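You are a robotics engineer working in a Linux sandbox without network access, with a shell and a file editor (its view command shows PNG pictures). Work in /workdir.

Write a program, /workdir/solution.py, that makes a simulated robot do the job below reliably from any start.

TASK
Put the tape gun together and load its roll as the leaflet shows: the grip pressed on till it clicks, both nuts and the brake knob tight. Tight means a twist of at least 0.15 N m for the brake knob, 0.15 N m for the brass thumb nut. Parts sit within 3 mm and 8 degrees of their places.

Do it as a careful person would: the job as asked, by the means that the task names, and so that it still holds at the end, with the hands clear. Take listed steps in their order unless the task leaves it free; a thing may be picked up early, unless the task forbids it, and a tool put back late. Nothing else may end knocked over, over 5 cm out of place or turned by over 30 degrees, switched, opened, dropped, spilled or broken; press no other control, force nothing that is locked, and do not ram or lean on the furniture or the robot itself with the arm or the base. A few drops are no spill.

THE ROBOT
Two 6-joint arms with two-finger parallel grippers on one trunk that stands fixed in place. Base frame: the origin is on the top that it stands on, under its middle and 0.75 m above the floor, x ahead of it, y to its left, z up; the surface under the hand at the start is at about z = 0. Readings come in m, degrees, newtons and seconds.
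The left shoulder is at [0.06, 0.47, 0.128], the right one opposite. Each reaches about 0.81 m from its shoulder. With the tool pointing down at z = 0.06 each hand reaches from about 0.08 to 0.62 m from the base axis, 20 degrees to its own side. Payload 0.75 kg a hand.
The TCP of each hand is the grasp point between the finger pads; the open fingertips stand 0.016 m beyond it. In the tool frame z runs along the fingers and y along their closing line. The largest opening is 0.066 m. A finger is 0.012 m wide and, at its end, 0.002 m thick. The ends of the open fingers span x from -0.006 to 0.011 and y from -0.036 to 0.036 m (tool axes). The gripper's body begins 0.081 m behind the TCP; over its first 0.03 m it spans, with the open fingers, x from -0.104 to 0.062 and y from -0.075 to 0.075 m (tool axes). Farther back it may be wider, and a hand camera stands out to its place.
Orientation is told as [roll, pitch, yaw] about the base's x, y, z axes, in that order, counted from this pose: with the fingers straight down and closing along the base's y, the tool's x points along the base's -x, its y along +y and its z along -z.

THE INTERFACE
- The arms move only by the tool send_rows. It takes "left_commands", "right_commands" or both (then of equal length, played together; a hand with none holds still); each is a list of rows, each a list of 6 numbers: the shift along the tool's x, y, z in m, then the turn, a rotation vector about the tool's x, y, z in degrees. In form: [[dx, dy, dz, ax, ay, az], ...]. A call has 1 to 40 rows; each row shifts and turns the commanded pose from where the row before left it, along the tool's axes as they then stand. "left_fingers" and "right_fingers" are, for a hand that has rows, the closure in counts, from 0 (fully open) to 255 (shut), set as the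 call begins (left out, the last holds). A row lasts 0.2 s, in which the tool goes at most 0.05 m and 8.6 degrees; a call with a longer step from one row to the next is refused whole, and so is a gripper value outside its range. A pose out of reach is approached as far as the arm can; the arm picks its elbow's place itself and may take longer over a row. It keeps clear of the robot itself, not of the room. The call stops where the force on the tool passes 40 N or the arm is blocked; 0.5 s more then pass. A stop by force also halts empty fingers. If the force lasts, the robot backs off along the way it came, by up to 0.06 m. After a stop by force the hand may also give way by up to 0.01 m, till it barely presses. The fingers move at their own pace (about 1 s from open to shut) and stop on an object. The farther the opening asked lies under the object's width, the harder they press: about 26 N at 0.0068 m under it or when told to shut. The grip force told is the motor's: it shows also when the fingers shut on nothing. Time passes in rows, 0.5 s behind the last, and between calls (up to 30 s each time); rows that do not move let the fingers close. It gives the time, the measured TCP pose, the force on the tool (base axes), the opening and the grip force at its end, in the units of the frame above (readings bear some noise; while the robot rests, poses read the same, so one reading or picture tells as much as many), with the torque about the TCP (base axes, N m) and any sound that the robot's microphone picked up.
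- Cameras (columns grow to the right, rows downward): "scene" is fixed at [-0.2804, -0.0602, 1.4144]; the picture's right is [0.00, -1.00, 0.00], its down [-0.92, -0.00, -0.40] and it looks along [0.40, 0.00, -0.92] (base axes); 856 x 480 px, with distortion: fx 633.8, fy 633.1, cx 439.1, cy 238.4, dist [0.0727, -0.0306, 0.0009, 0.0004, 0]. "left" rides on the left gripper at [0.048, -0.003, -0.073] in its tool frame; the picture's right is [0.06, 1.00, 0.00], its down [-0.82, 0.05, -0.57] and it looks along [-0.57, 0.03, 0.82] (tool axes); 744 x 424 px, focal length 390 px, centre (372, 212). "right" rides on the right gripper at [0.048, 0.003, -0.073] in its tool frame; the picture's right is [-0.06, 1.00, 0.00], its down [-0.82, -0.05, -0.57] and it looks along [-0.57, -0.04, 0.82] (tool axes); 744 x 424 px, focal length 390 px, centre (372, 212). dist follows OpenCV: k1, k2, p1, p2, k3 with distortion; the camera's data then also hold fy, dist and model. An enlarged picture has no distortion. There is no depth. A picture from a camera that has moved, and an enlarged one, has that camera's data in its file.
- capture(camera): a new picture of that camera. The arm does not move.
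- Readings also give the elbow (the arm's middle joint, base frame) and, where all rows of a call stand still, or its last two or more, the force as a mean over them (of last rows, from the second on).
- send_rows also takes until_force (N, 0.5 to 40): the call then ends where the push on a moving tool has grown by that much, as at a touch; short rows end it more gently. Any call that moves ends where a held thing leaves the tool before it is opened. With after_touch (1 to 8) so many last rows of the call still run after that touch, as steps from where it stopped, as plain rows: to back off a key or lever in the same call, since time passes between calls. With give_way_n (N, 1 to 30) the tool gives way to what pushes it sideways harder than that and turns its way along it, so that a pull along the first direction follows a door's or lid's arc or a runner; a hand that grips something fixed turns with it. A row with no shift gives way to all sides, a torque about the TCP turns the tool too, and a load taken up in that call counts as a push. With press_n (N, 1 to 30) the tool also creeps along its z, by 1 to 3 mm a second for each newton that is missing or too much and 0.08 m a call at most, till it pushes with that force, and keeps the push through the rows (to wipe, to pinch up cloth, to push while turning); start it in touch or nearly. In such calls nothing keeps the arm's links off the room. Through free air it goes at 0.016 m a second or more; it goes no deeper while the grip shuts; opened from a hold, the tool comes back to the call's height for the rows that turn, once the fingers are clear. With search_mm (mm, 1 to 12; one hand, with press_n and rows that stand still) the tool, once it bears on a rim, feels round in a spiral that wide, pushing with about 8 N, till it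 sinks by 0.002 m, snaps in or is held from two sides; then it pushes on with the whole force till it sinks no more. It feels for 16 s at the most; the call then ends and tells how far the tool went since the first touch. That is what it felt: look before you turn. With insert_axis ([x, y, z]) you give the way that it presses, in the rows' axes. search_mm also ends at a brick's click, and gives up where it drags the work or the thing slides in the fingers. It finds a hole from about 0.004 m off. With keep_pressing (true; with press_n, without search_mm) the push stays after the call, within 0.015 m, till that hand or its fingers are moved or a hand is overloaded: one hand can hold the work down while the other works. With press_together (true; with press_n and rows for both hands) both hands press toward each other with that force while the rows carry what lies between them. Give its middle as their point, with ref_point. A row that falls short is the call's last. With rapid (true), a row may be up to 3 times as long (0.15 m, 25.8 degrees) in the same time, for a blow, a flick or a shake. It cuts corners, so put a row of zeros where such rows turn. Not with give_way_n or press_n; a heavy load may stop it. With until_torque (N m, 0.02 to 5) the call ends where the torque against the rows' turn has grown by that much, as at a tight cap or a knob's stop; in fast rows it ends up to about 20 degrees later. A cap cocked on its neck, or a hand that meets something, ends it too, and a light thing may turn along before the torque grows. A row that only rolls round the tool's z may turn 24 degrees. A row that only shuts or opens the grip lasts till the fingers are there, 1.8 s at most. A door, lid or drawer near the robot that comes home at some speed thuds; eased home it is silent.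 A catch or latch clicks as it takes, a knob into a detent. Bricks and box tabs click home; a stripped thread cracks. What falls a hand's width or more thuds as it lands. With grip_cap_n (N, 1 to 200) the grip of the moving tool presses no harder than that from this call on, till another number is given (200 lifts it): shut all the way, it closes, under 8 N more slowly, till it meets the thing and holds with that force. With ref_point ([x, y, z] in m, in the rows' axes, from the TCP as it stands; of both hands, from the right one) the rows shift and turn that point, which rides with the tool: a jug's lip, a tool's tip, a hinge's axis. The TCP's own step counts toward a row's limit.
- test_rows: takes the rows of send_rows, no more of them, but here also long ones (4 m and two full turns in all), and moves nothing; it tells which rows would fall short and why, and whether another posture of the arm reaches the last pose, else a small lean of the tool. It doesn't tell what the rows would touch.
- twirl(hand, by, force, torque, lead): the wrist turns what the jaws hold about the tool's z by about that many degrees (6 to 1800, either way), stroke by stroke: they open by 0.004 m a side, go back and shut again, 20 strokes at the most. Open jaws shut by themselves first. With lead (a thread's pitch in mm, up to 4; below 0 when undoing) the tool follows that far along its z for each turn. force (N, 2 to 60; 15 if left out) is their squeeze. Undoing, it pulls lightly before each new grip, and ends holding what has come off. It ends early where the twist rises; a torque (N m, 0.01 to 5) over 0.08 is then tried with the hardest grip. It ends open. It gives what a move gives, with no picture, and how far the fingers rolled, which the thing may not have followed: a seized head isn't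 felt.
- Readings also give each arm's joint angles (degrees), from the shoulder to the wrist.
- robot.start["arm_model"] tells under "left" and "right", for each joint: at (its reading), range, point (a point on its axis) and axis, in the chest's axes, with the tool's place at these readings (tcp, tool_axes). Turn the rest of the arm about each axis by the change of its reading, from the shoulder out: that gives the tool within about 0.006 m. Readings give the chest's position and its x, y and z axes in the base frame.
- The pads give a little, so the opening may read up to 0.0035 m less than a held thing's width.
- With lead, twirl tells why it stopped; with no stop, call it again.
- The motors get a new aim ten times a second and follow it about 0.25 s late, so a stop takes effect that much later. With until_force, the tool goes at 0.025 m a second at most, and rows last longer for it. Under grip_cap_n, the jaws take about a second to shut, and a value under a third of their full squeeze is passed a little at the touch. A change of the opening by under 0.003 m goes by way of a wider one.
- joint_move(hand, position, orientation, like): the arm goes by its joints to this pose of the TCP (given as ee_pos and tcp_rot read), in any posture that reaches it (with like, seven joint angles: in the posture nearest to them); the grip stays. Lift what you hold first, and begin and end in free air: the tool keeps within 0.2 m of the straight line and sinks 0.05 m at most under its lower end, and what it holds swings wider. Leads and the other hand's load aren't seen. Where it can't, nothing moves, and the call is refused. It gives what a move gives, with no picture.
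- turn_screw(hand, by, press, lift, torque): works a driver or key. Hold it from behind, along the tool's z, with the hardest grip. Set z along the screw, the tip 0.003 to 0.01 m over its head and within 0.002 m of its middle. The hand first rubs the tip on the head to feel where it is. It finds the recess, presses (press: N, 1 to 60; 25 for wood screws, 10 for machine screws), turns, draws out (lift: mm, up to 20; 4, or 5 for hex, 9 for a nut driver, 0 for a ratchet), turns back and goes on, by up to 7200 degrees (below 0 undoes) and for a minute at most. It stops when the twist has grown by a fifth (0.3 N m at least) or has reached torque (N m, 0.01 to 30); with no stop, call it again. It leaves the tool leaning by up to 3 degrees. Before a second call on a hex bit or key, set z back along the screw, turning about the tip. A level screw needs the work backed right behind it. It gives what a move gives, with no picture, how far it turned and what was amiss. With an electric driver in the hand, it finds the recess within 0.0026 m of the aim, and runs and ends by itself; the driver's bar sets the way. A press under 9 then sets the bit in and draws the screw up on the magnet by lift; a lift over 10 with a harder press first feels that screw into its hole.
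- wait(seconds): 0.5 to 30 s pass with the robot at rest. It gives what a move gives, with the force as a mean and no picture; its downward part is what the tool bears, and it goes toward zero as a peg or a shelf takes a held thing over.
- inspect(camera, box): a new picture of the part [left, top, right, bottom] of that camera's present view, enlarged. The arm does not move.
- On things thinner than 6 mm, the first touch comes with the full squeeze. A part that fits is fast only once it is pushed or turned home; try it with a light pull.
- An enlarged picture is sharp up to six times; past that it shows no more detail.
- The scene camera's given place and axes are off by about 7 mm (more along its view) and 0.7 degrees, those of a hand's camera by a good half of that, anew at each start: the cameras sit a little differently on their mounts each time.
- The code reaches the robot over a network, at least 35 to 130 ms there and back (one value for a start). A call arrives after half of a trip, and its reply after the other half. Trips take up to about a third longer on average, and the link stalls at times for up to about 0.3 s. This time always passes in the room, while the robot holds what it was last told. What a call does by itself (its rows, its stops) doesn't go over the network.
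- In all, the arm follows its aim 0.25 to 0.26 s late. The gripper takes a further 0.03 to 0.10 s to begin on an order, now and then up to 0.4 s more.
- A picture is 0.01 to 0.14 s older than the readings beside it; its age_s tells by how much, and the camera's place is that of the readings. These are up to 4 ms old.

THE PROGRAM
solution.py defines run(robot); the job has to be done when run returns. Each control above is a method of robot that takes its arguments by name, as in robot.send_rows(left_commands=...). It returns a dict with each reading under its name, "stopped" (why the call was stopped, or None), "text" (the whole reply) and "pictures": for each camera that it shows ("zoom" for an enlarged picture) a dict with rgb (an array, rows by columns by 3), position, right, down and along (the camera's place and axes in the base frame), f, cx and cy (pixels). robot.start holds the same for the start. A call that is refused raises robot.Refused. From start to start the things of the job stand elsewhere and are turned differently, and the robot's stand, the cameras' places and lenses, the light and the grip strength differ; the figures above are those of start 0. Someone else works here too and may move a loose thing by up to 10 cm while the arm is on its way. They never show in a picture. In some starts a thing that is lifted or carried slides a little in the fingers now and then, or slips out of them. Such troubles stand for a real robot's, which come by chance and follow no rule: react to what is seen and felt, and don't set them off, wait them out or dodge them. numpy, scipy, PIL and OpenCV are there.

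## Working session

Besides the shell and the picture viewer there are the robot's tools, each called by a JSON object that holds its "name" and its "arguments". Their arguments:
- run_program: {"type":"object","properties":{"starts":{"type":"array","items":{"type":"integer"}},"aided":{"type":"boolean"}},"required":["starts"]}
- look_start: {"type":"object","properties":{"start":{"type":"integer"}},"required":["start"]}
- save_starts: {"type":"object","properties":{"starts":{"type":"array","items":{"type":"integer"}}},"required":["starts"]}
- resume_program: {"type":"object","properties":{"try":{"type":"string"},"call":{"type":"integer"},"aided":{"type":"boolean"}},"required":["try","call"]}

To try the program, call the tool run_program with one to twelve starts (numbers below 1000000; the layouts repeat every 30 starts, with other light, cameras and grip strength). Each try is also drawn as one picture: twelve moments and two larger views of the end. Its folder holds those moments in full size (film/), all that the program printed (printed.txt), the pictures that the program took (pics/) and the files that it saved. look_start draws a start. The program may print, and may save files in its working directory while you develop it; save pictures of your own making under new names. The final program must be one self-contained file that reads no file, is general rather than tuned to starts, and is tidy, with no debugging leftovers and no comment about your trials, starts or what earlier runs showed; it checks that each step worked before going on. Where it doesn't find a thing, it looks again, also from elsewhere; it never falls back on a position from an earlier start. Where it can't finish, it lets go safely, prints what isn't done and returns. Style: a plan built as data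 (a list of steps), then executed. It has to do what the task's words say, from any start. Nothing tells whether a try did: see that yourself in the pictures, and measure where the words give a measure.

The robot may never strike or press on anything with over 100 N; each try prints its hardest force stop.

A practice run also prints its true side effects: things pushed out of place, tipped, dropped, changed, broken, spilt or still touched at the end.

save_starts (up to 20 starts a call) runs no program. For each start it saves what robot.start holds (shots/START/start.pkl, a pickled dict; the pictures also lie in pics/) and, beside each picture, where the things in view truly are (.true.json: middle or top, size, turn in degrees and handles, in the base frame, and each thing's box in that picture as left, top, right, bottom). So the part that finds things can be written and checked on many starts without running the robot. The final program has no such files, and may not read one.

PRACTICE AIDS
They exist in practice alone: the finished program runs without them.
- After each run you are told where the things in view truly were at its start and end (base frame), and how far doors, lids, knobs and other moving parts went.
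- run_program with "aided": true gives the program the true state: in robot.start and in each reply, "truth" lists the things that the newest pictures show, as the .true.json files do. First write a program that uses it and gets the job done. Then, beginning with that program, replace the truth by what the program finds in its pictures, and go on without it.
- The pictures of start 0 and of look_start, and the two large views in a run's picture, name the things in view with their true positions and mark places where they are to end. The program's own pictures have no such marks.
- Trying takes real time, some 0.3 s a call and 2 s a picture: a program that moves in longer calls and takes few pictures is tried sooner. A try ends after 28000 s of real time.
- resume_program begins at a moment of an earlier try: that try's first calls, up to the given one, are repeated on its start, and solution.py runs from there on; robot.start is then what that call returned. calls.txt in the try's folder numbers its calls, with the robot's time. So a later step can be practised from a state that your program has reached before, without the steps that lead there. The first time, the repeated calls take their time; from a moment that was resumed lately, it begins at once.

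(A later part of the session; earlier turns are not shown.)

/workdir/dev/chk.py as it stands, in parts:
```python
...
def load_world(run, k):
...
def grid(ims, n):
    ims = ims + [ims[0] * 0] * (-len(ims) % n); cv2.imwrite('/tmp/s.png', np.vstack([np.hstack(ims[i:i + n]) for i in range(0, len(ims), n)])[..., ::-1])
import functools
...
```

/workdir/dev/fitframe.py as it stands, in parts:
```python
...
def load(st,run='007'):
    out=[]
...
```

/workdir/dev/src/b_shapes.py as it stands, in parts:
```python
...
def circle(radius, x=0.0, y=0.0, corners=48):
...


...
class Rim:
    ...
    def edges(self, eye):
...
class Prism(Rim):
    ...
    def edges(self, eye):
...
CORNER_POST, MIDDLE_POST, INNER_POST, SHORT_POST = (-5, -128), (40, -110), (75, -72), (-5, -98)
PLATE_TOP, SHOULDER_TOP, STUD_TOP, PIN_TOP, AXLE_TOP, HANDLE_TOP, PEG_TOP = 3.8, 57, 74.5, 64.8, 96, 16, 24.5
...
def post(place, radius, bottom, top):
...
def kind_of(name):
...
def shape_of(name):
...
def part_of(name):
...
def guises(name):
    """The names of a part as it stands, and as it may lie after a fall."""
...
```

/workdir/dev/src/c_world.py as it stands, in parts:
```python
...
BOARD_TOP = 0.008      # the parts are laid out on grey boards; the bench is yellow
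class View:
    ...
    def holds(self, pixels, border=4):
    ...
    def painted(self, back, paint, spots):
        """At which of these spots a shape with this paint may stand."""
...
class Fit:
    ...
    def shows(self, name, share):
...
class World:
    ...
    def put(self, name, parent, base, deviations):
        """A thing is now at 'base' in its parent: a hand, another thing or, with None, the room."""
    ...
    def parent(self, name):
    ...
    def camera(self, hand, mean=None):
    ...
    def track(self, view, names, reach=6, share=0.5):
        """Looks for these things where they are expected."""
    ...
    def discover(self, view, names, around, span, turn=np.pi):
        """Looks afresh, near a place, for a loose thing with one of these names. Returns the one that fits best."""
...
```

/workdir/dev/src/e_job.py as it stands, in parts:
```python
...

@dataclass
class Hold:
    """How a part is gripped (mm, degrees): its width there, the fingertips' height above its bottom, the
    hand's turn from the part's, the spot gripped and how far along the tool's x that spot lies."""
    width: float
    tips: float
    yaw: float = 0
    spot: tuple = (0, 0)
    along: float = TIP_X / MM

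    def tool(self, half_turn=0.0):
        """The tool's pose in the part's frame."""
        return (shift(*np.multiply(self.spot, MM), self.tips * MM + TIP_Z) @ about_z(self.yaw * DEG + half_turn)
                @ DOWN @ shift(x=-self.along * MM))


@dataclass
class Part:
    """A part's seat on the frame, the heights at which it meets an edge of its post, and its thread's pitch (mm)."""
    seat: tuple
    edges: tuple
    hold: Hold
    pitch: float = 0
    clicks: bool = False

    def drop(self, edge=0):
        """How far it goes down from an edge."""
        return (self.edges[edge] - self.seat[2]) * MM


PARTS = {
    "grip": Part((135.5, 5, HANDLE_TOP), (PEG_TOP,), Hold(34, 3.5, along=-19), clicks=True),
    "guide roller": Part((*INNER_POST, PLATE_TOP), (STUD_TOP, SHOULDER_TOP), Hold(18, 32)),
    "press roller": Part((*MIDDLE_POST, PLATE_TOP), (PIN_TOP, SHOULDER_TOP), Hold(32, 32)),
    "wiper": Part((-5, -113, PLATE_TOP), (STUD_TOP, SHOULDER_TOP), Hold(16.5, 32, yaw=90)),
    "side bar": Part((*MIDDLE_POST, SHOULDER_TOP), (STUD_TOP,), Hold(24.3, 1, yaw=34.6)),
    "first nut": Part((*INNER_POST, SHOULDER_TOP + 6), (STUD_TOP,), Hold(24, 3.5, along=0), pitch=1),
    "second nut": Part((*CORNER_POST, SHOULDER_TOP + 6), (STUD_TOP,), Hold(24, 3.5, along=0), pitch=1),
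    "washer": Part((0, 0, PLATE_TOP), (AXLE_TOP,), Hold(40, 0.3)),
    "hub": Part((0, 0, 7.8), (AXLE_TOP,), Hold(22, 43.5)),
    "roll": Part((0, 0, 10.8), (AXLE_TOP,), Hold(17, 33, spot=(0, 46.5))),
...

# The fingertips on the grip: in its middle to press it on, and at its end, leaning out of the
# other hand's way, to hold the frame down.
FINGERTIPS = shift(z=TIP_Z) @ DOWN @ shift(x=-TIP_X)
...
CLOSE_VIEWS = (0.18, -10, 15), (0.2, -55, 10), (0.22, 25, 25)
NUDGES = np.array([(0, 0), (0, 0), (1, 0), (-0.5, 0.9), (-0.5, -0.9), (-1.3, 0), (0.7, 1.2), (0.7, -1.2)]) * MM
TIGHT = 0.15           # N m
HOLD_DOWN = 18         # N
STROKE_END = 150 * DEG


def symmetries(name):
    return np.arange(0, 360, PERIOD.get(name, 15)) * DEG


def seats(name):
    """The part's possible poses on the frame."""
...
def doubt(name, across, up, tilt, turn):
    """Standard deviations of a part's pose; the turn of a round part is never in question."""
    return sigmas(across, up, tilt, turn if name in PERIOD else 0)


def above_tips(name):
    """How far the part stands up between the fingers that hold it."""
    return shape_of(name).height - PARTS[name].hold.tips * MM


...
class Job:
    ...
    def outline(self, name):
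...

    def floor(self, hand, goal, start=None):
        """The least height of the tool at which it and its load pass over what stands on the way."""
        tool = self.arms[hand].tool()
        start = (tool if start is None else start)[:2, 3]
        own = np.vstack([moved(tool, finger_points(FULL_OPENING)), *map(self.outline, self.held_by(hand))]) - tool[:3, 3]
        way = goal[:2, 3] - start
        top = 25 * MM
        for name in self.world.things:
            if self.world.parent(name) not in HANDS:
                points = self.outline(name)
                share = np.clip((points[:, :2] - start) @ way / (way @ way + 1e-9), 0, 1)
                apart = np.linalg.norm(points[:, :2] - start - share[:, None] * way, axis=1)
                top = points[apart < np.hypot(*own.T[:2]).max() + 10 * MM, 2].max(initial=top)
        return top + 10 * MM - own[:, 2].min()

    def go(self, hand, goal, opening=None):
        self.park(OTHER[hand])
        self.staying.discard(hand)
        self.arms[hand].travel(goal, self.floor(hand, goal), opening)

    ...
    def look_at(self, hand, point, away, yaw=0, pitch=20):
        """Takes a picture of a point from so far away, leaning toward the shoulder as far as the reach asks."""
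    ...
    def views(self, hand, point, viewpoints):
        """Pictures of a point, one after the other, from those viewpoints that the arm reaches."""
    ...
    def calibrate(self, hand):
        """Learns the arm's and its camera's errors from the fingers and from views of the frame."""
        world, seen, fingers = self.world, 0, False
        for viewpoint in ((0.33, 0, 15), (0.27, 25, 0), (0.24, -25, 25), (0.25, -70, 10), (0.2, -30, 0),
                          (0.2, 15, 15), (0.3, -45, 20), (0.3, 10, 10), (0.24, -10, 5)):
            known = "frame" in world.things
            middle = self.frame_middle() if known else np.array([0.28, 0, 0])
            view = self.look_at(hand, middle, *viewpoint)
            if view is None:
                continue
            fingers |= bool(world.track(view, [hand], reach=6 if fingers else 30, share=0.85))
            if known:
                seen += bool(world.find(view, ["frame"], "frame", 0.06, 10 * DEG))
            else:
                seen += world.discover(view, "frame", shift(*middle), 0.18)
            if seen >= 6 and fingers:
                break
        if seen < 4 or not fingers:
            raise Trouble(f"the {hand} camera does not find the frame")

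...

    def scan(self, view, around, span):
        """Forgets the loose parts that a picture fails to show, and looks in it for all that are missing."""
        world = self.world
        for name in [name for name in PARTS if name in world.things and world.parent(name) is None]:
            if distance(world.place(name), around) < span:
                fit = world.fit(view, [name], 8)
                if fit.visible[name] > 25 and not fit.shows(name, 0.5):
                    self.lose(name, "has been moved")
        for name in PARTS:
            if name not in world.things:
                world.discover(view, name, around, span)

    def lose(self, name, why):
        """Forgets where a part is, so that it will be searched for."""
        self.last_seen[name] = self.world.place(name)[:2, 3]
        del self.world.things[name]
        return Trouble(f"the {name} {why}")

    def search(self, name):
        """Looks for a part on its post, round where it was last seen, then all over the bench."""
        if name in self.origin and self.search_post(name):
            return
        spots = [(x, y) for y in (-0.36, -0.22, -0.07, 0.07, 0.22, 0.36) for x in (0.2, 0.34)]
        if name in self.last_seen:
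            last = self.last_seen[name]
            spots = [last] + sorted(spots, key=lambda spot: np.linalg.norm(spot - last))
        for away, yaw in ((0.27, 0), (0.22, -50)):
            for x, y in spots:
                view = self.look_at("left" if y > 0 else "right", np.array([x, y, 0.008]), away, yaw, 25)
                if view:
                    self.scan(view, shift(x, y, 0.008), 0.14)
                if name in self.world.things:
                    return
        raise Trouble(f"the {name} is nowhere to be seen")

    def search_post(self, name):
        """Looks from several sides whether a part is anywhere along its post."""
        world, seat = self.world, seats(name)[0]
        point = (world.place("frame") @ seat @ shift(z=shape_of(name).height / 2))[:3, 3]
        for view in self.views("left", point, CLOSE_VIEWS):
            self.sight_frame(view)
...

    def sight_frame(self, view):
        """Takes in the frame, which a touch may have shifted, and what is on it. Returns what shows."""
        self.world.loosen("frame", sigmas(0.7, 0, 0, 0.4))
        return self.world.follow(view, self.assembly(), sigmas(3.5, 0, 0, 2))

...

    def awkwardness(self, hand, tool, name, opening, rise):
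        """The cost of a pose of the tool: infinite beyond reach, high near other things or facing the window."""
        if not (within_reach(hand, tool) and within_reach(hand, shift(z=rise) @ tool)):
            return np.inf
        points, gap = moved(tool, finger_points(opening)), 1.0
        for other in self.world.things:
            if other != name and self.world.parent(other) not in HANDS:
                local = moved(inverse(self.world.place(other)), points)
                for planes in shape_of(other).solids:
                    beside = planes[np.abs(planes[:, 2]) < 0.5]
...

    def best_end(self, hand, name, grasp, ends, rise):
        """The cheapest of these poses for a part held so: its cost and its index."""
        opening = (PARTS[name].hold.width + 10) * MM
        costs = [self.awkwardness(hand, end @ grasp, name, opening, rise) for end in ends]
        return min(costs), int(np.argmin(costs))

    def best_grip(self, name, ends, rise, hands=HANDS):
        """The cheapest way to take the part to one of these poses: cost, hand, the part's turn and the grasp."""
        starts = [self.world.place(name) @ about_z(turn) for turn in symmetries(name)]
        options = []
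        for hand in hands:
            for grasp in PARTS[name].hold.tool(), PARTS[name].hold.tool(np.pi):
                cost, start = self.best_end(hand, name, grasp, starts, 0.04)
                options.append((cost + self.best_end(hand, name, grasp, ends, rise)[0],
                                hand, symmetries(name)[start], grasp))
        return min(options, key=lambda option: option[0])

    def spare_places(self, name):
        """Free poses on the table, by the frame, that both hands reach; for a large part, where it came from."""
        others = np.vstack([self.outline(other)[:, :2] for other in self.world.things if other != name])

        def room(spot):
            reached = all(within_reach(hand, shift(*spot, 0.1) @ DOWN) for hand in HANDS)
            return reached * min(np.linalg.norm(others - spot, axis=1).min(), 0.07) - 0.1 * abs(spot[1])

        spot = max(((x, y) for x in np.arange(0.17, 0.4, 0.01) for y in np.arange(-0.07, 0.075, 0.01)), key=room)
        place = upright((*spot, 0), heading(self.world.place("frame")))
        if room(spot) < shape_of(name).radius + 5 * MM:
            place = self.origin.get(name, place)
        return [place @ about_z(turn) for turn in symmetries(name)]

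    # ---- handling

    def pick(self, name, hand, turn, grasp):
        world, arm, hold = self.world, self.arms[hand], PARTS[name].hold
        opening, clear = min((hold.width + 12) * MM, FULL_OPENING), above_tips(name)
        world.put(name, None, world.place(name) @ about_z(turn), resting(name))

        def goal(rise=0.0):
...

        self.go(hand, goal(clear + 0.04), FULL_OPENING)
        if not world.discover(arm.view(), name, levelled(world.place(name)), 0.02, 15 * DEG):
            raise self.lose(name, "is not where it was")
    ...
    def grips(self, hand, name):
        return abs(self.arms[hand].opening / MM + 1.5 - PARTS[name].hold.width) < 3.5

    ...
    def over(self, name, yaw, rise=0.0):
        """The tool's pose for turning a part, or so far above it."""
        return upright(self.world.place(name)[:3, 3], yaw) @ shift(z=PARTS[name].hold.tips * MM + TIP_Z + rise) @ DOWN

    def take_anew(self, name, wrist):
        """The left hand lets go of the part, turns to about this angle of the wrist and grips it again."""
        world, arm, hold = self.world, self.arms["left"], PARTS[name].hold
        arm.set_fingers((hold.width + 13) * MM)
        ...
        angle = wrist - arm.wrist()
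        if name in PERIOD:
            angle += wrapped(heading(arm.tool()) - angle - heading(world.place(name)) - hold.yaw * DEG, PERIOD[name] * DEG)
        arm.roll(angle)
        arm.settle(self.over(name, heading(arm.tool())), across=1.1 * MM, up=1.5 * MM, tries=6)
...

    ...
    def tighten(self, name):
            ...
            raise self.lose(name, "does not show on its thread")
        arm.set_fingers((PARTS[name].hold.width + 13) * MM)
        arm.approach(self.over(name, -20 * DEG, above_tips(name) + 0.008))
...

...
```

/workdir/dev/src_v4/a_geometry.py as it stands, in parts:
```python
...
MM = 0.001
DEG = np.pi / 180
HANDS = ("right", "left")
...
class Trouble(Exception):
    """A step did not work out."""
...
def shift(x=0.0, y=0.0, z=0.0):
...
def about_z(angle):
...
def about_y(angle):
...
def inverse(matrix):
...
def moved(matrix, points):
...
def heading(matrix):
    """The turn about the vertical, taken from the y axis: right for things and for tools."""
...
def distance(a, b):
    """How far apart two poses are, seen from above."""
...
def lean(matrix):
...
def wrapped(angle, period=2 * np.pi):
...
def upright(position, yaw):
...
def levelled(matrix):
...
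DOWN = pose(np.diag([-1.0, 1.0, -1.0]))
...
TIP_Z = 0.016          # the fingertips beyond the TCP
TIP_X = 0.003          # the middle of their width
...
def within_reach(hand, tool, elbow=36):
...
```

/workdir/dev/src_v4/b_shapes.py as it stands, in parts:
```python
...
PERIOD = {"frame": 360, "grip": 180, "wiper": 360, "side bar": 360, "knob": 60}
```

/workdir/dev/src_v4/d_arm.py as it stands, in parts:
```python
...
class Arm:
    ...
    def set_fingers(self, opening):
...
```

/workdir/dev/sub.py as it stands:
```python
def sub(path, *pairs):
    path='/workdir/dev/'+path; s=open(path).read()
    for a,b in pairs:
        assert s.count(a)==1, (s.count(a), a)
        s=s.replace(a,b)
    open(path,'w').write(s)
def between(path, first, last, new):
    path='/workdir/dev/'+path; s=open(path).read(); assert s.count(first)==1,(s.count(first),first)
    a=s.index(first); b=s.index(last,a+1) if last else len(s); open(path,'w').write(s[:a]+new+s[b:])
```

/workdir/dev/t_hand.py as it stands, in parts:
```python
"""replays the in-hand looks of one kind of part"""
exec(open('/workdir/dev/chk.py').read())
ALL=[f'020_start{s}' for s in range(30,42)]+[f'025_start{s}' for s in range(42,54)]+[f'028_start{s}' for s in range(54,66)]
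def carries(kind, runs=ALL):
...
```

```bash
cd /workdir; cat dev/core.py | head -30; cat > /tmp/e1.py <<'EOF'
exec(open('/workdir/dev/sub.py').read())
between('src/e_job.py', '@dataclass\nclass Hold:', '# The fingertips on the grip', '''@dataclass
class Part:
    """A part's seat on the frame, the heights at which it meets an edge of its post, and its thread's pitch (mm)."""
    seat: tuple
    edges: tuple
    pitch: float = 0
    clicks: bool = False

    def drop(self, edge=0):
        """How far it goes down from an edge."""
        return (self.edges[edge] - self.seat[2]) * MM


@dataclass
class Hold:
    """How a shape is gripped (mm, degrees): its width there, the fingertips' height above its bottom, the
    hand's turn from the shape's, the spot gripped and how far along the tool's x that spot lies."""
    width: float
    tips: float
    yaw: float = 0
    spot: tuple = (0, 0)
    along: float = TIP_X / MM

    def grasps(self, leaning=False):
        """The poses that the tool may have in the shape's frame."""
        turns = [about_y(PICK_LEAN)] if leaning else [about_z(self.yaw * DEG), about_z(self.yaw * DEG + np.pi)]
        return [shift(*np.multiply([*self.spot, self.tips], MM)) @ turn @ shift(self.along * MM, 0, TIP_Z) @ DOWN
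                for turn in turns]


PARTS = {
    "grip": Part((135.5, 5, HANDLE_TOP), (PEG_TOP,), clicks=True),
    "guide roller": Part((*INNER_POST, PLATE_TOP), (STUD_TOP, SHOULDER_TOP)),
    "press roller": Part((*MIDDLE_POST, PLATE_TOP), (PIN_TOP, SHOULDER_TOP)),
    "wiper": Part((-5, -113, PLATE_TOP), (STUD_TOP, SHOULDER_TOP)),
    "side bar": Part((*MIDDLE_POST, SHOULDER_TOP), (STUD_TOP,)),
    "first nut": Part((*INNER_POST, SHOULDER_TOP + 6), (STUD_TOP,), pitch=1),
    "second nut": Part((*CORNER_POST, SHOULDER_TOP + 6), (STUD_TOP,), pitch=1),
    "washer": Part((0, 0, PLATE_TOP), (AXLE_TOP,)),
    "hub": Part((0, 0, 7.8), (AXLE_TOP,)),
    "roll": Part((0, 0, 10.8), (AXLE_TOP,)),
    "disc": Part((0, 0, 60.8), (AXLE_TOP,)),
    "spring": Part((0, 0, 70.8), (AXLE_TOP,)),
    "knob": Part((0, 0, 83), (AXLE_TOP,), pitch=1.25),
}
HOLDS = {
    "grip": Hold(34, 3.5, along=-19),
    "guide roller": Hold(18, 32),
    "press roller": Hold(32, 32),
    "wiper": Hold(16.5, 32, yaw=90),
    "side bar": Hold(24.3, 1, yaw=34.6),
    "nut": Hold(24, 1.2, along=0),
    "washer": Hold(40, 0.3),
    "hub": Hold(22, 43.5),
    "roll": Hold(17, 33, spot=(0, 46.5)),
    "disc": Hold(24, 4.5),
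    "spring": Hold(14, 3),
    "knob": Hold(32, 3, yaw=90, along=0),
    "nut upside down": Hold(24, 3.3, spot=(-1.5, 0)),
    "nut on its side": Hold(24, 8.5, spot=(-2, 0)),
    "spring on its side": Hold(14, 3.5),
    "guide roller on its side": Hold(18, 5.5, spot=(16, 0)),
    "press roller on its side": Hold(32, 11, spot=(16, 0)),
}

# A fallen part is taken with the hand leaning one way and set down with it leaning the other way.
PICK_LEAN, TURN_OVER = 32 * DEG, -78 * DEG
LEANING_RISE = 0.13
TRUNK = np.vstack([np.c_[circle(0.06), np.full(48, z)] for z in np.arange(0.02, 0.3, 0.04)])

''')
sub('src/e_job.py',
('''    return np.arange(0, 360, PERIOD.get(name, 15)) * DEG
''','''    return np.arange(0, 359 * DEG, shape_of(name).period or 15 * DEG)
'''),
('turn if name in PERIOD else 0','turn if shape_of(name).period else 0'),
('def above_tips(name):','''def hold_of(name):
    return HOLDS[kind_of(name)]


def above_tips(name):'''),
('shape_of(name).height - PARTS[name].hold.tips * MM','shape_of(name).height - hold_of(name).tips * MM'),
('STROKE_END = 150 * DEG','STROKE_END = 150 * DEG\nTURNING_TIPS = 3.3 * MM'),
('seen += world.discover(view, "frame", shift(*middle), 0.18)','seen += bool(world.discover(view, ["frame"], shift(*middle), 0.18))'),
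('''        way = goal[:2, 3] - start
        top = 25 * MM
''','''        way, top = goal[:2, 3] - start, 25 * MM
        radius = 0.17 if max(lean(tool), lean(goal)) > 28 * DEG else np.hypot(*own.T[:2]).max() + 10 * MM
'''),
('points[apart < np.hypot(*own.T[:2]).max() + 10 * MM, 2]','points[apart < radius, 2]'),
('''        if name in PERIOD:
            angle += wrapped(heading(arm.tool()) - angle - heading(world.place(name)) - hold.yaw * DEG, PERIOD[name] * DEG)
''','''        if period:
            angle += wrapped(heading(arm.tool()) - angle - heading(world.place(name)) - hold.yaw * DEG, period)
'''),
('world, arm, hold = self.world, self.arms["left"], PARTS[name].hold','world, arm, hold, period = self.world, self.arms["left"], hold_of(name), shape_of(name).period'),
('shift(z=PARTS[name].hold.tips * MM + TIP_Z + rise)','shift(z=TURNING_TIPS + TIP_Z + rise)'),
('arm.set_fingers((PARTS[name].hold.width + 13) * MM)','arm.set_fingers((hold_of(name).width + 13) * MM)'),
('+ 1.5 - PARTS[name].hold.width)','+ 1.5 - hold_of(name).width)'),
('self.arms[hand], PARTS[name].hold\n','self.arms[hand], hold_of(name)\n'),
('if not world.discover(arm.view(), name, levelled','if not world.discover(arm.view(), [name], levelled'),
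)
between('src/e_job.py', '    def scan(self, view, around, span):', '    def sight_frame', '''    def scan(self, view, around, span):
        """Forgets the loose parts that a picture fails to show, and looks in it for all that are missing."""
        world = self.world
        for name in [name for name in world.things if name != "frame" and world.parent(name) is None]:
            if distance(world.place(name), around) < span:
                fit = world.fit(view, [name], 8)
                if fit.visible[name] > 25 and not fit.shows(name, 0.5):
                    self.forget(name)
        for name in PARTS:
            if not self.guise(name):
                world.discover(view, guises(name) if name in self.last_seen else [name], around, span)

    def guise(self, name):
        """The name under which a part is known, if it is."""
        return next((guise for guise in guises(name) if guise in self.world.things), None)

    def forget(self, name):
        self.last_seen[part_of(name)] = self.world.place(name)
        del self.world.things[name]

    def lose(self, name, why):
        """Forgets where a part is, so that it will be searched for, and returns the trouble."""
        self.forget(name)
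        return Trouble(f"the {part_of(name)} {why}")

    def search(self, name):
        """Looks for a part on its post, round where it was last seen, then all over the bench."""
        last = self.last_seen.get(name)
        spots = [(x, y) for y in (-0.36, -0.22, -0.07, 0.07, 0.22, 0.36) for x in (0.2, 0.34)]
        if last is not None:
            if distance(last, self.world.place("frame") @ seats(name)[0]) < 0.03 and self.search_post(name):
                return
            spots = [last[:2, 3]] + sorted(spots, key=lambda spot: np.linalg.norm(spot - last[:2, 3]))
        for away, yaw in ((0.27, 0), (0.22, -50)):
            for x, y in spots:
                view = self.look_at(nearer_hand(y), np.array([x, y, BOARD_TOP]), away, yaw, 25)
                if view:
                    self.scan(view, shift(x, y, BOARD_TOP), 0.14)
                if self.guise(name) and self.identify(name):
                    return
        raise Trouble(f"the {name} is nowhere to be seen")

    def identify(self, name):
        """Looks at a part from close by till two pictures agree on how it lies; else forgets it."""
        world, verdicts = self.world, []
        spot = world.place(self.guise(name))[:3, 3]
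        for view in self.views(nearer_hand(spot[1]), spot, SLANTING_VIEWS):
            verdicts.append(world.discover(view, guises(name), levelled(world.place(self.guise(name))), 0.02))
            if verdicts[-1] and verdicts[-1] in verdicts[:-1]:
                return True
        del world.things[self.guise(name)]
        return False

    def search_post(self, name):
        """Looks from several sides whether a part is anywhere along its post."""
        world, seat, shape = self.world, seats(name)[0], shape_of(name)
        point = (world.place("frame") @ seat @ shift(z=shape.height / 2))[:3, 3]
        for view in self.views("left", point, CLOSE_VIEWS):
            self.sight_frame(view)
            for height in np.arange(0, PARTS[name].drop(), 4 * MM):
                world.put(name, "frame", shift(z=height) @ seat, doubt(name, 0.6, 2, 1, 20 if PARTS[name].pitch else 2))
                back = inverse(world.camera("left")) @ world.place(name)
                if view.painted(back, shape.paint, np.zeros((1, 3)))[0] and world.track(view, [name], share=0.7):
                    return True
            del world.things[name]
        return False

''')
between('src/e_job.py', '    def awkwardness(self', '        points, gap = moved', '''    def possible(self, hand, tool, name, rise):
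        """Whether the arm reaches this pose and so far above it, and a leaning gripper's body has room there."""
        if lean(tool) > 20 * DEG:
            x, y, z = moved(inverse(tool), np.vstack([TRUNK, self.obstacles(name)])).T
            if ((x > -0.112) & (x < 0.07) & (np.abs(y) < 0.083) & (z < -0.073)).any():
                return False
            rise = LEANING_RISE
        return within_reach(hand, tool) and within_reach(hand, shift(z=rise) @ tool)

    def awkwardness(self, hand, tool, name, opening, rise):
        """The cost of a pose of the tool: infinite if impossible, high near other things or facing the window."""
        if not self.possible(hand, tool, name, rise):
            return np.inf
''')
between('src/e_job.py', '    def best_end(self', '    # ---- handling', '''    def best_end(self, hand, name, grasp, ends, rise):
        """The cheapest of these poses for a part held so: its cost and its index."""
        opening = (hold_of(name).width + 10) * MM
        costs = [self.awkwardness(hand, end @ grasp, name, opening, rise) for end in ends]
        return min(costs), int(np.argmin(costs))

    def best_grip(self, name, ends, rise, leaning=False):
        """The cheapest way to take the part to one of these poses: cost, hand, the part's turn and the grasp."""
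        starts = [levelled(self.world.place(name)) @ about_z(turn) for turn in symmetries(name)]
        options = []
        for hand in HANDS:
            for grasp in hold_of(name).grasps(leaning):
                cost, start = self.best_end(hand, name, grasp, starts, 0.04)
                options.append((cost + self.best_end(hand, name, grasp, ends, rise)[0],
                                hand, symmetries(name)[start], grasp))
        return min(options, key=lambda option: option[0])

    def spare_places(self, name):
        """Free poses on the bench that both hands reach; for a large part, where it came from;
        for a fallen one, where a hand can lean either way."""
        others = self.obstacles(name)[:, :2]

        def room(spot):
            reached = all(within_reach(hand, shift(*spot, 0.1) @ DOWN) for hand in HANDS)
            return reached * min(np.linalg.norm(others - spot, axis=1).min(), 0.07) - 0.1 * abs(spot[1])

        spots = [(x, y) for x in np.arange(0.17, 0.4, 0.01) for y in np.arange(-0.07, 0.075, 0.01)]
        spot = max(spots, key=room)
        place = upright((*spot, 0), heading(self.world.place("frame")))
        if room(spot) < shape_of(name).radius + 5 * MM:
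            place = self.origin.get(name, place)
        return [place @ about_z(turn) for turn in symmetries(name)]

''')
sub('src/e_job.py',
('''    def floor(self, hand''','''    def obstacles(self, but=None):
        """Points on all things that no hand holds."""
        return np.vstack([np.zeros((0, 3))] + [self.outline(name) for name in self.world.things
                                               if name != but and self.world.parent(name) not in HANDS])

    def floor(self, hand'''),
('def symmetries(name):','''def nearer_hand(y):
    return "left" if y > 0 else "right"


def symmetries(name):'''),
('NUDGES = ','SLANTING_VIEWS = (0.16, 0, -8), (0.16, -50, -8), (0.18, 40, -5), (0.18, -95, 0), (0.2, -20, 10)\nNUDGES = '),
)
between('src/e_job.py', '        way, top = goal[:2, 3] - start, 25 * MM', '    def go(self', '''        radius = 0.17 if max(lean(tool), lean(goal)) > 28 * DEG else np.hypot(*own.T[:2]).max() + 10 * MM
        way, points = goal[:2, 3] - start, self.obstacles()
        share = np.clip((points[:, :2] - start) @ way / (way @ way + 1e-9), 0, 1)
        apart = np.linalg.norm(points[:, :2] - start - share[:, None] * way, axis=1)
        return points[apart < radius, 2].max(initial=25 * MM) + 10 * MM - own[:, 2].min()

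''')
EOF
python3 /tmp/e1.py; grep -n "PERIOD\|\.hold\b" dev/src/*.py
```

```text
import glob, pickle, json, os, sys, time
for _f in sorted(glob.glob('/workdir/dev/src/*.py')) + ['/workdir/dev/viz.py']: exec(compile(open(_f).read(), _f, 'exec'))
sys.path.insert(0, '/workdir/dev')
from sheet import sheet
np.set_printoptions(precision=2, suppress=True, linewidth=200)
def read_pose(r, h): return pose(Rotation.from_euler('xyz', r[h + '_tcp_rot'], degrees=True).as_matrix(), r[h + '_ee_pos']) @ DOWN
TRUE = {'tape gun frame': ('frame', (-77, 54)), 'red grip shell': ('grip', (0, 0)), 'white guide roller': ('guide roller', (0, 0)), 'black press roller': ('press roller', (0, 0)), 'yellow tape wiper': ('wiper', (11, 0)), 'blue side bar': ('side bar', (5, -10)), 'brass thumb nut': ('nut', (0, 0)), 'green brake washer': ('washer', (0, 0)), 'orange roll hub': ('hub', (0, 0)), 'brown tape roll': ('roll', (0, 0)), 'white retaining disc': ('disc', (0, 0)), 'brake spring': ('spring', (0, 0)), 'brake knob': ('knob', (0, 0))}
def truth_poses(truth):
    out = {}
    for t in truth:
        if t['name'] in TRUE:
            n, o = TRUE[t['name']]
            if n == 'nut': n = 'second nut' if 'first nut' in out else 'first nut'
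            out[n] = upright((*t['centre'][:2], t['foot_top_z'][0]), t['yaw'] * DEG) @ shift(o[0] * MM, o[1] * MM)
    return out
```

```bash
cd /workdir; cat > /tmp/f1.py <<'EOF'
exec(open('/workdir/dev/chk.py').read())
import matplotlib; matplotlib.use('Agg'); import matplotlib.pyplot as plt
fig,axs=plt.subplots(2,4,figsize=(18,11))
for ax,(s,k) in zip(axs.flat,[(54,9),(55,9),(56,11),(57,9),(59,11),(62,9),(60,17),(61,5)]):
    j=Job.__new__(Job); j.world=load_world(f'028_start{s}',k); j.failed_grips=[]; name='first nut' if k==9 else 'second nut' if k==11 else 'spring' if k==17 else 'guide roller'
    o=j.obstacles(name); ax.scatter(-o[:,1],o[:,0],c=o[:,2],s=2); n=0; t=time.time()
    for x in np.arange(0.1,0.44,0.02):
        for y in np.arange(-0.1,0.101,0.02):
            if np.linalg.norm(o[:,:2]-(x,y),axis=1).min()<0.045: continue
            ax.plot(-y,x,'k.',ms=2)
            for yaw in np.arange(0,360,15)*DEG:
                P=upright((x,y,0.004),yaw)
                ok=[any(j.possible(h,P@about_y(l)@FINGERTIPS,name,0) for h in HANDS) for l in (PICK_LEAN,PICK_LEAN+TURN_OVER)]
                if all(ok): ax.plot([-y,-y-0.009*np.sin(yaw)],[x,x+0.009*np.cos(yaw)],'r'); n+=1
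                elif ok[1]: ax.plot([-y,-y-0.005*np.sin(yaw)],[x,x+0.005*np.cos(yaw)],'b',lw=.5)
    ax.set_aspect(1); ax.set_xlim(-.25,.25); ax.set_ylim(0,.5); ax.set_title(f'{s} {k} n={n} {time.time()-t:.0f}s')
plt.tight_layout(); plt.savefig('/tmp/s.png',dpi=85)
EOF
python3 /tmp/f1.py
```

```text
Traceback (most recent call last):
  File "/tmp/f1.py", line 2, in <module>
    import matplotlib; matplotlib.use('Agg'); import matplotlib.pyplot as plt
    ^^^^^^^^^^^^^^^^^
ModuleNotFoundError: No module named 'matplotlib'
```

```bash
cd /workdir; cat > /tmp/f1.py <<'EOF'
exec(open('/workdir/dev/chk.py').read())
ims=[]
def px(x,y): return int(225-y*900),int(450-x*900)
for (s,k) in [(54,9),(55,9),(56,9),(57,9),(59,9),(62,9),(60,17),(61,5)]:
    j=Job.__new__(Job); j.world=load_world(f'028_start{s}',k); j.failed_grips=[]; name='first nut' if k==9 else 'second nut' if k==11 else 'spring' if k==17 else 'guide roller'
    o=j.obstacles(name); n=0; t=time.time(); im=np.full((450,450,3),255,'uint8'); j.obstacles=lambda n=None,o=o:o
    for p in o[np.argsort(o[:,2])]: cv2.circle(im,px(*p[:2]),1,(int(200-p[2]*2000),)*3,-1)
    for x in np.arange(0.1,0.44,0.02):
        for y in np.arange(-0.1,0.101,0.02):
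            if np.linalg.norm(o[:,:2]-(x,y),axis=1).min()<0.045: continue
            cv2.circle(im,px(x,y),1,(0,160,0),-1)
            for yaw in np.arange(0,360,15)*DEG:
                P=upright((x,y,0.004),yaw)
                ok=[any(j.possible(h,P@about_y(l)@FINGERTIPS,name,0) for h in HANDS) for l in (PICK_LEAN,PICK_LEAN+TURN_OVER)]
                if all(ok): cv2.line(im,px(x,y),px(x+0.011*np.cos(yaw),y+0.011*np.sin(yaw)),(255,0,0)); n+=1
                elif ok[1]: cv2.line(im,px(x,y),px(x+0.006*np.cos(yaw),y+0.006*np.sin(yaw)),(0,0,255))
    cv2.putText(im,f'{s} {k} n={n} {time.time()-t:.0f}s',(5,15),0,.5,(0,0,0)); ims.append(im)
grid(ims,4)
EOF
python3 /tmp/f1.py
```

```text
(no output)
```

View /tmp/s.png

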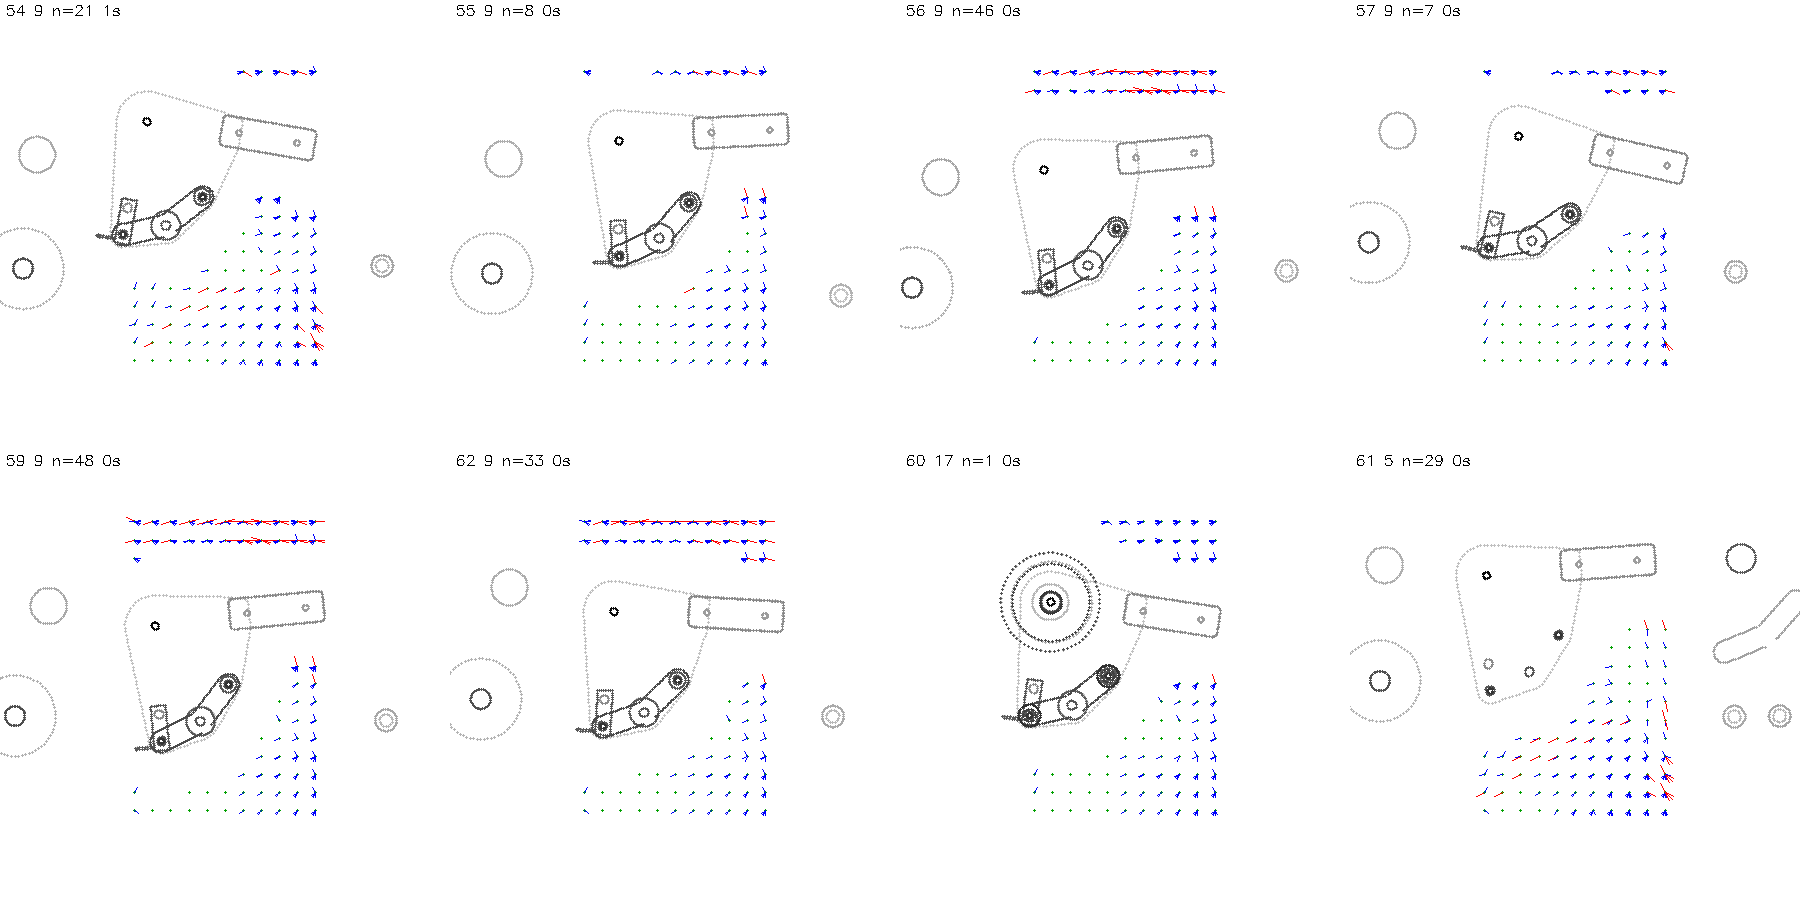

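```bash
cd /workdir; ls shots | head -40; python3 - <<'EOF'
import cv2,glob,numpy as np,json
ims=[]
for s in (0,3,7,12,18,25):
    f=f'/workdir/shots/{s}/pics/000_scene.png'
    im=cv2.imread(f); c=json.load(open(f[:-3]+'json'))
    X,Y=np.meshgrid(np.linspace(0.6,-0.05,390),np.linspace(0.5,-0.5,600),indexing='ij')
    P=np.stack([X,Y,0*X],-1)-c['position']; R=np.array([c['right'],c['down'],c['along']]); p=P@R.T
    u=p[...,0]/p[...,2]*c['f']+c['cx']; v=p[...,1]/p[...,2]*c['f']+c['cy']
    o=cv2.remap(im,u.astype('f4'),v.astype('f4'),cv2.INTER_CUBIC)
    for x in np.arange(0,.6,.1):
        for y in np.arange(-.4,.5,.1): cv2.circle(o,(int((0.5-y)*600),int((0.6-x)*600)),2,(0,0,255),-1)
    ims.append(o)
cv2.imwrite('/tmp/s.png',np.vstack([np.hstack(ims[:3]),np.hstack(ims[3:])]))
EOF
```

```text
0
1
10
11
12
13
14
15
16
17
18
19
2
20
21
22
23
24
25
26
27
28
29
3
4
5
6
7
8
9
```

View /tmp/s.png

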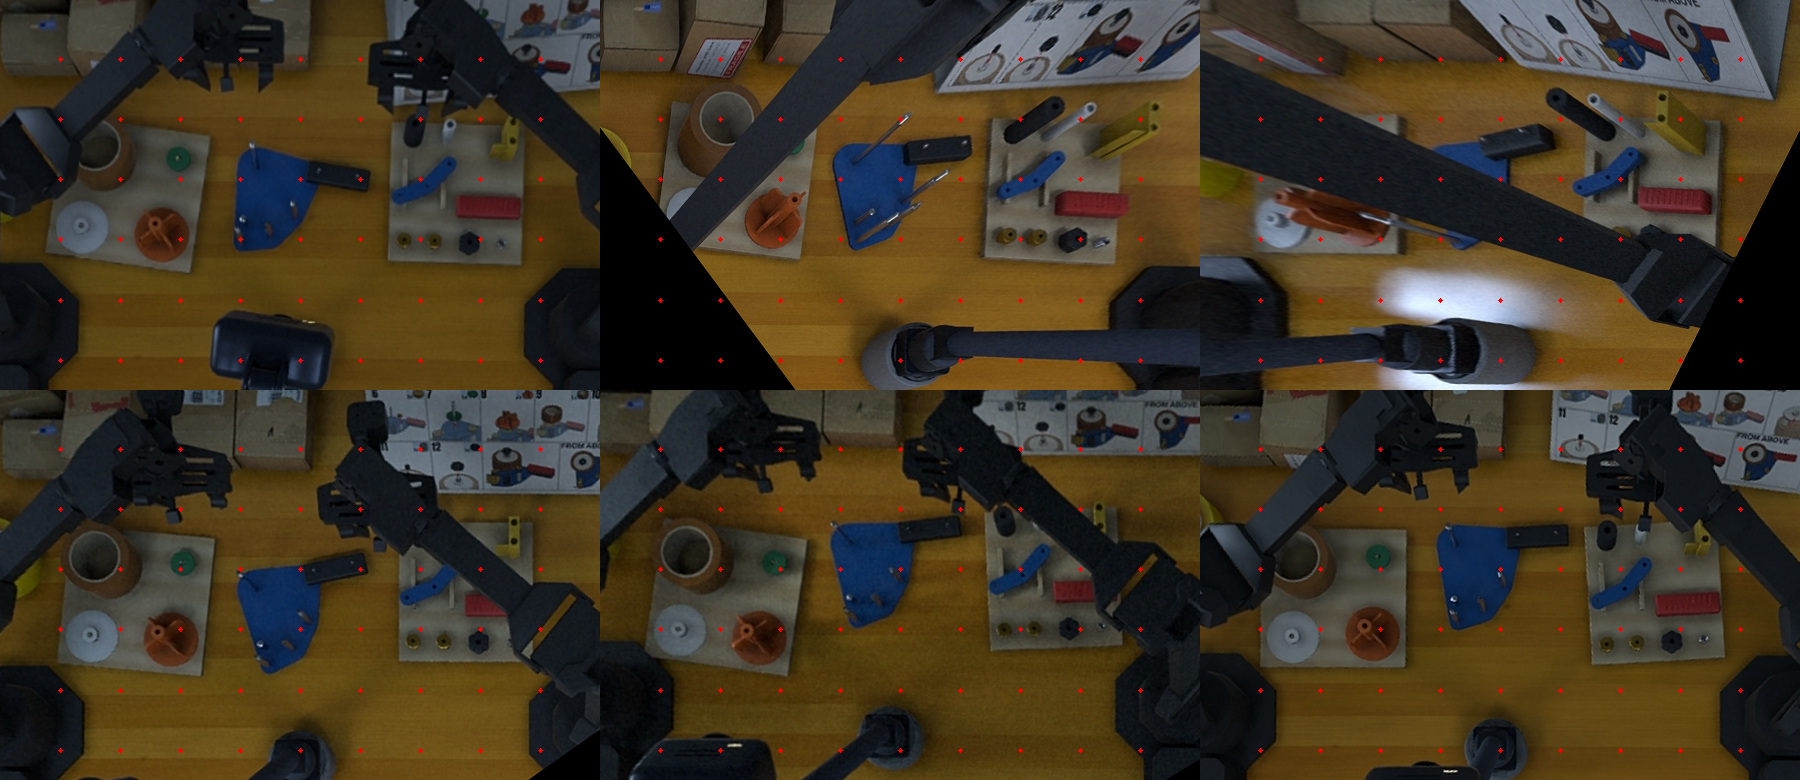

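```bash
cd /workdir; sed -i 's/for x in np.arange(0.1,0.44,0.02):/for x in np.arange(0.02,0.25,0.02):/; s/for y in np.arange(-0.1,0.101,0.02):/for y in np.arange(-0.24,0.241,0.02):/; s/            if np.linalg.norm(o\[:,:2\]-(x,y),axis=1).min()<0.045: continue/            if np.linalg.norm(o[:,:2]-(x,y),axis=1).min()<0.045 or (x>0.125 and abs(y)>0.105) or np.hypot(x,y)<0.1: continue/' /tmp/f1.py; python3 /tmp/f1.py
```

```text
(no output)
```

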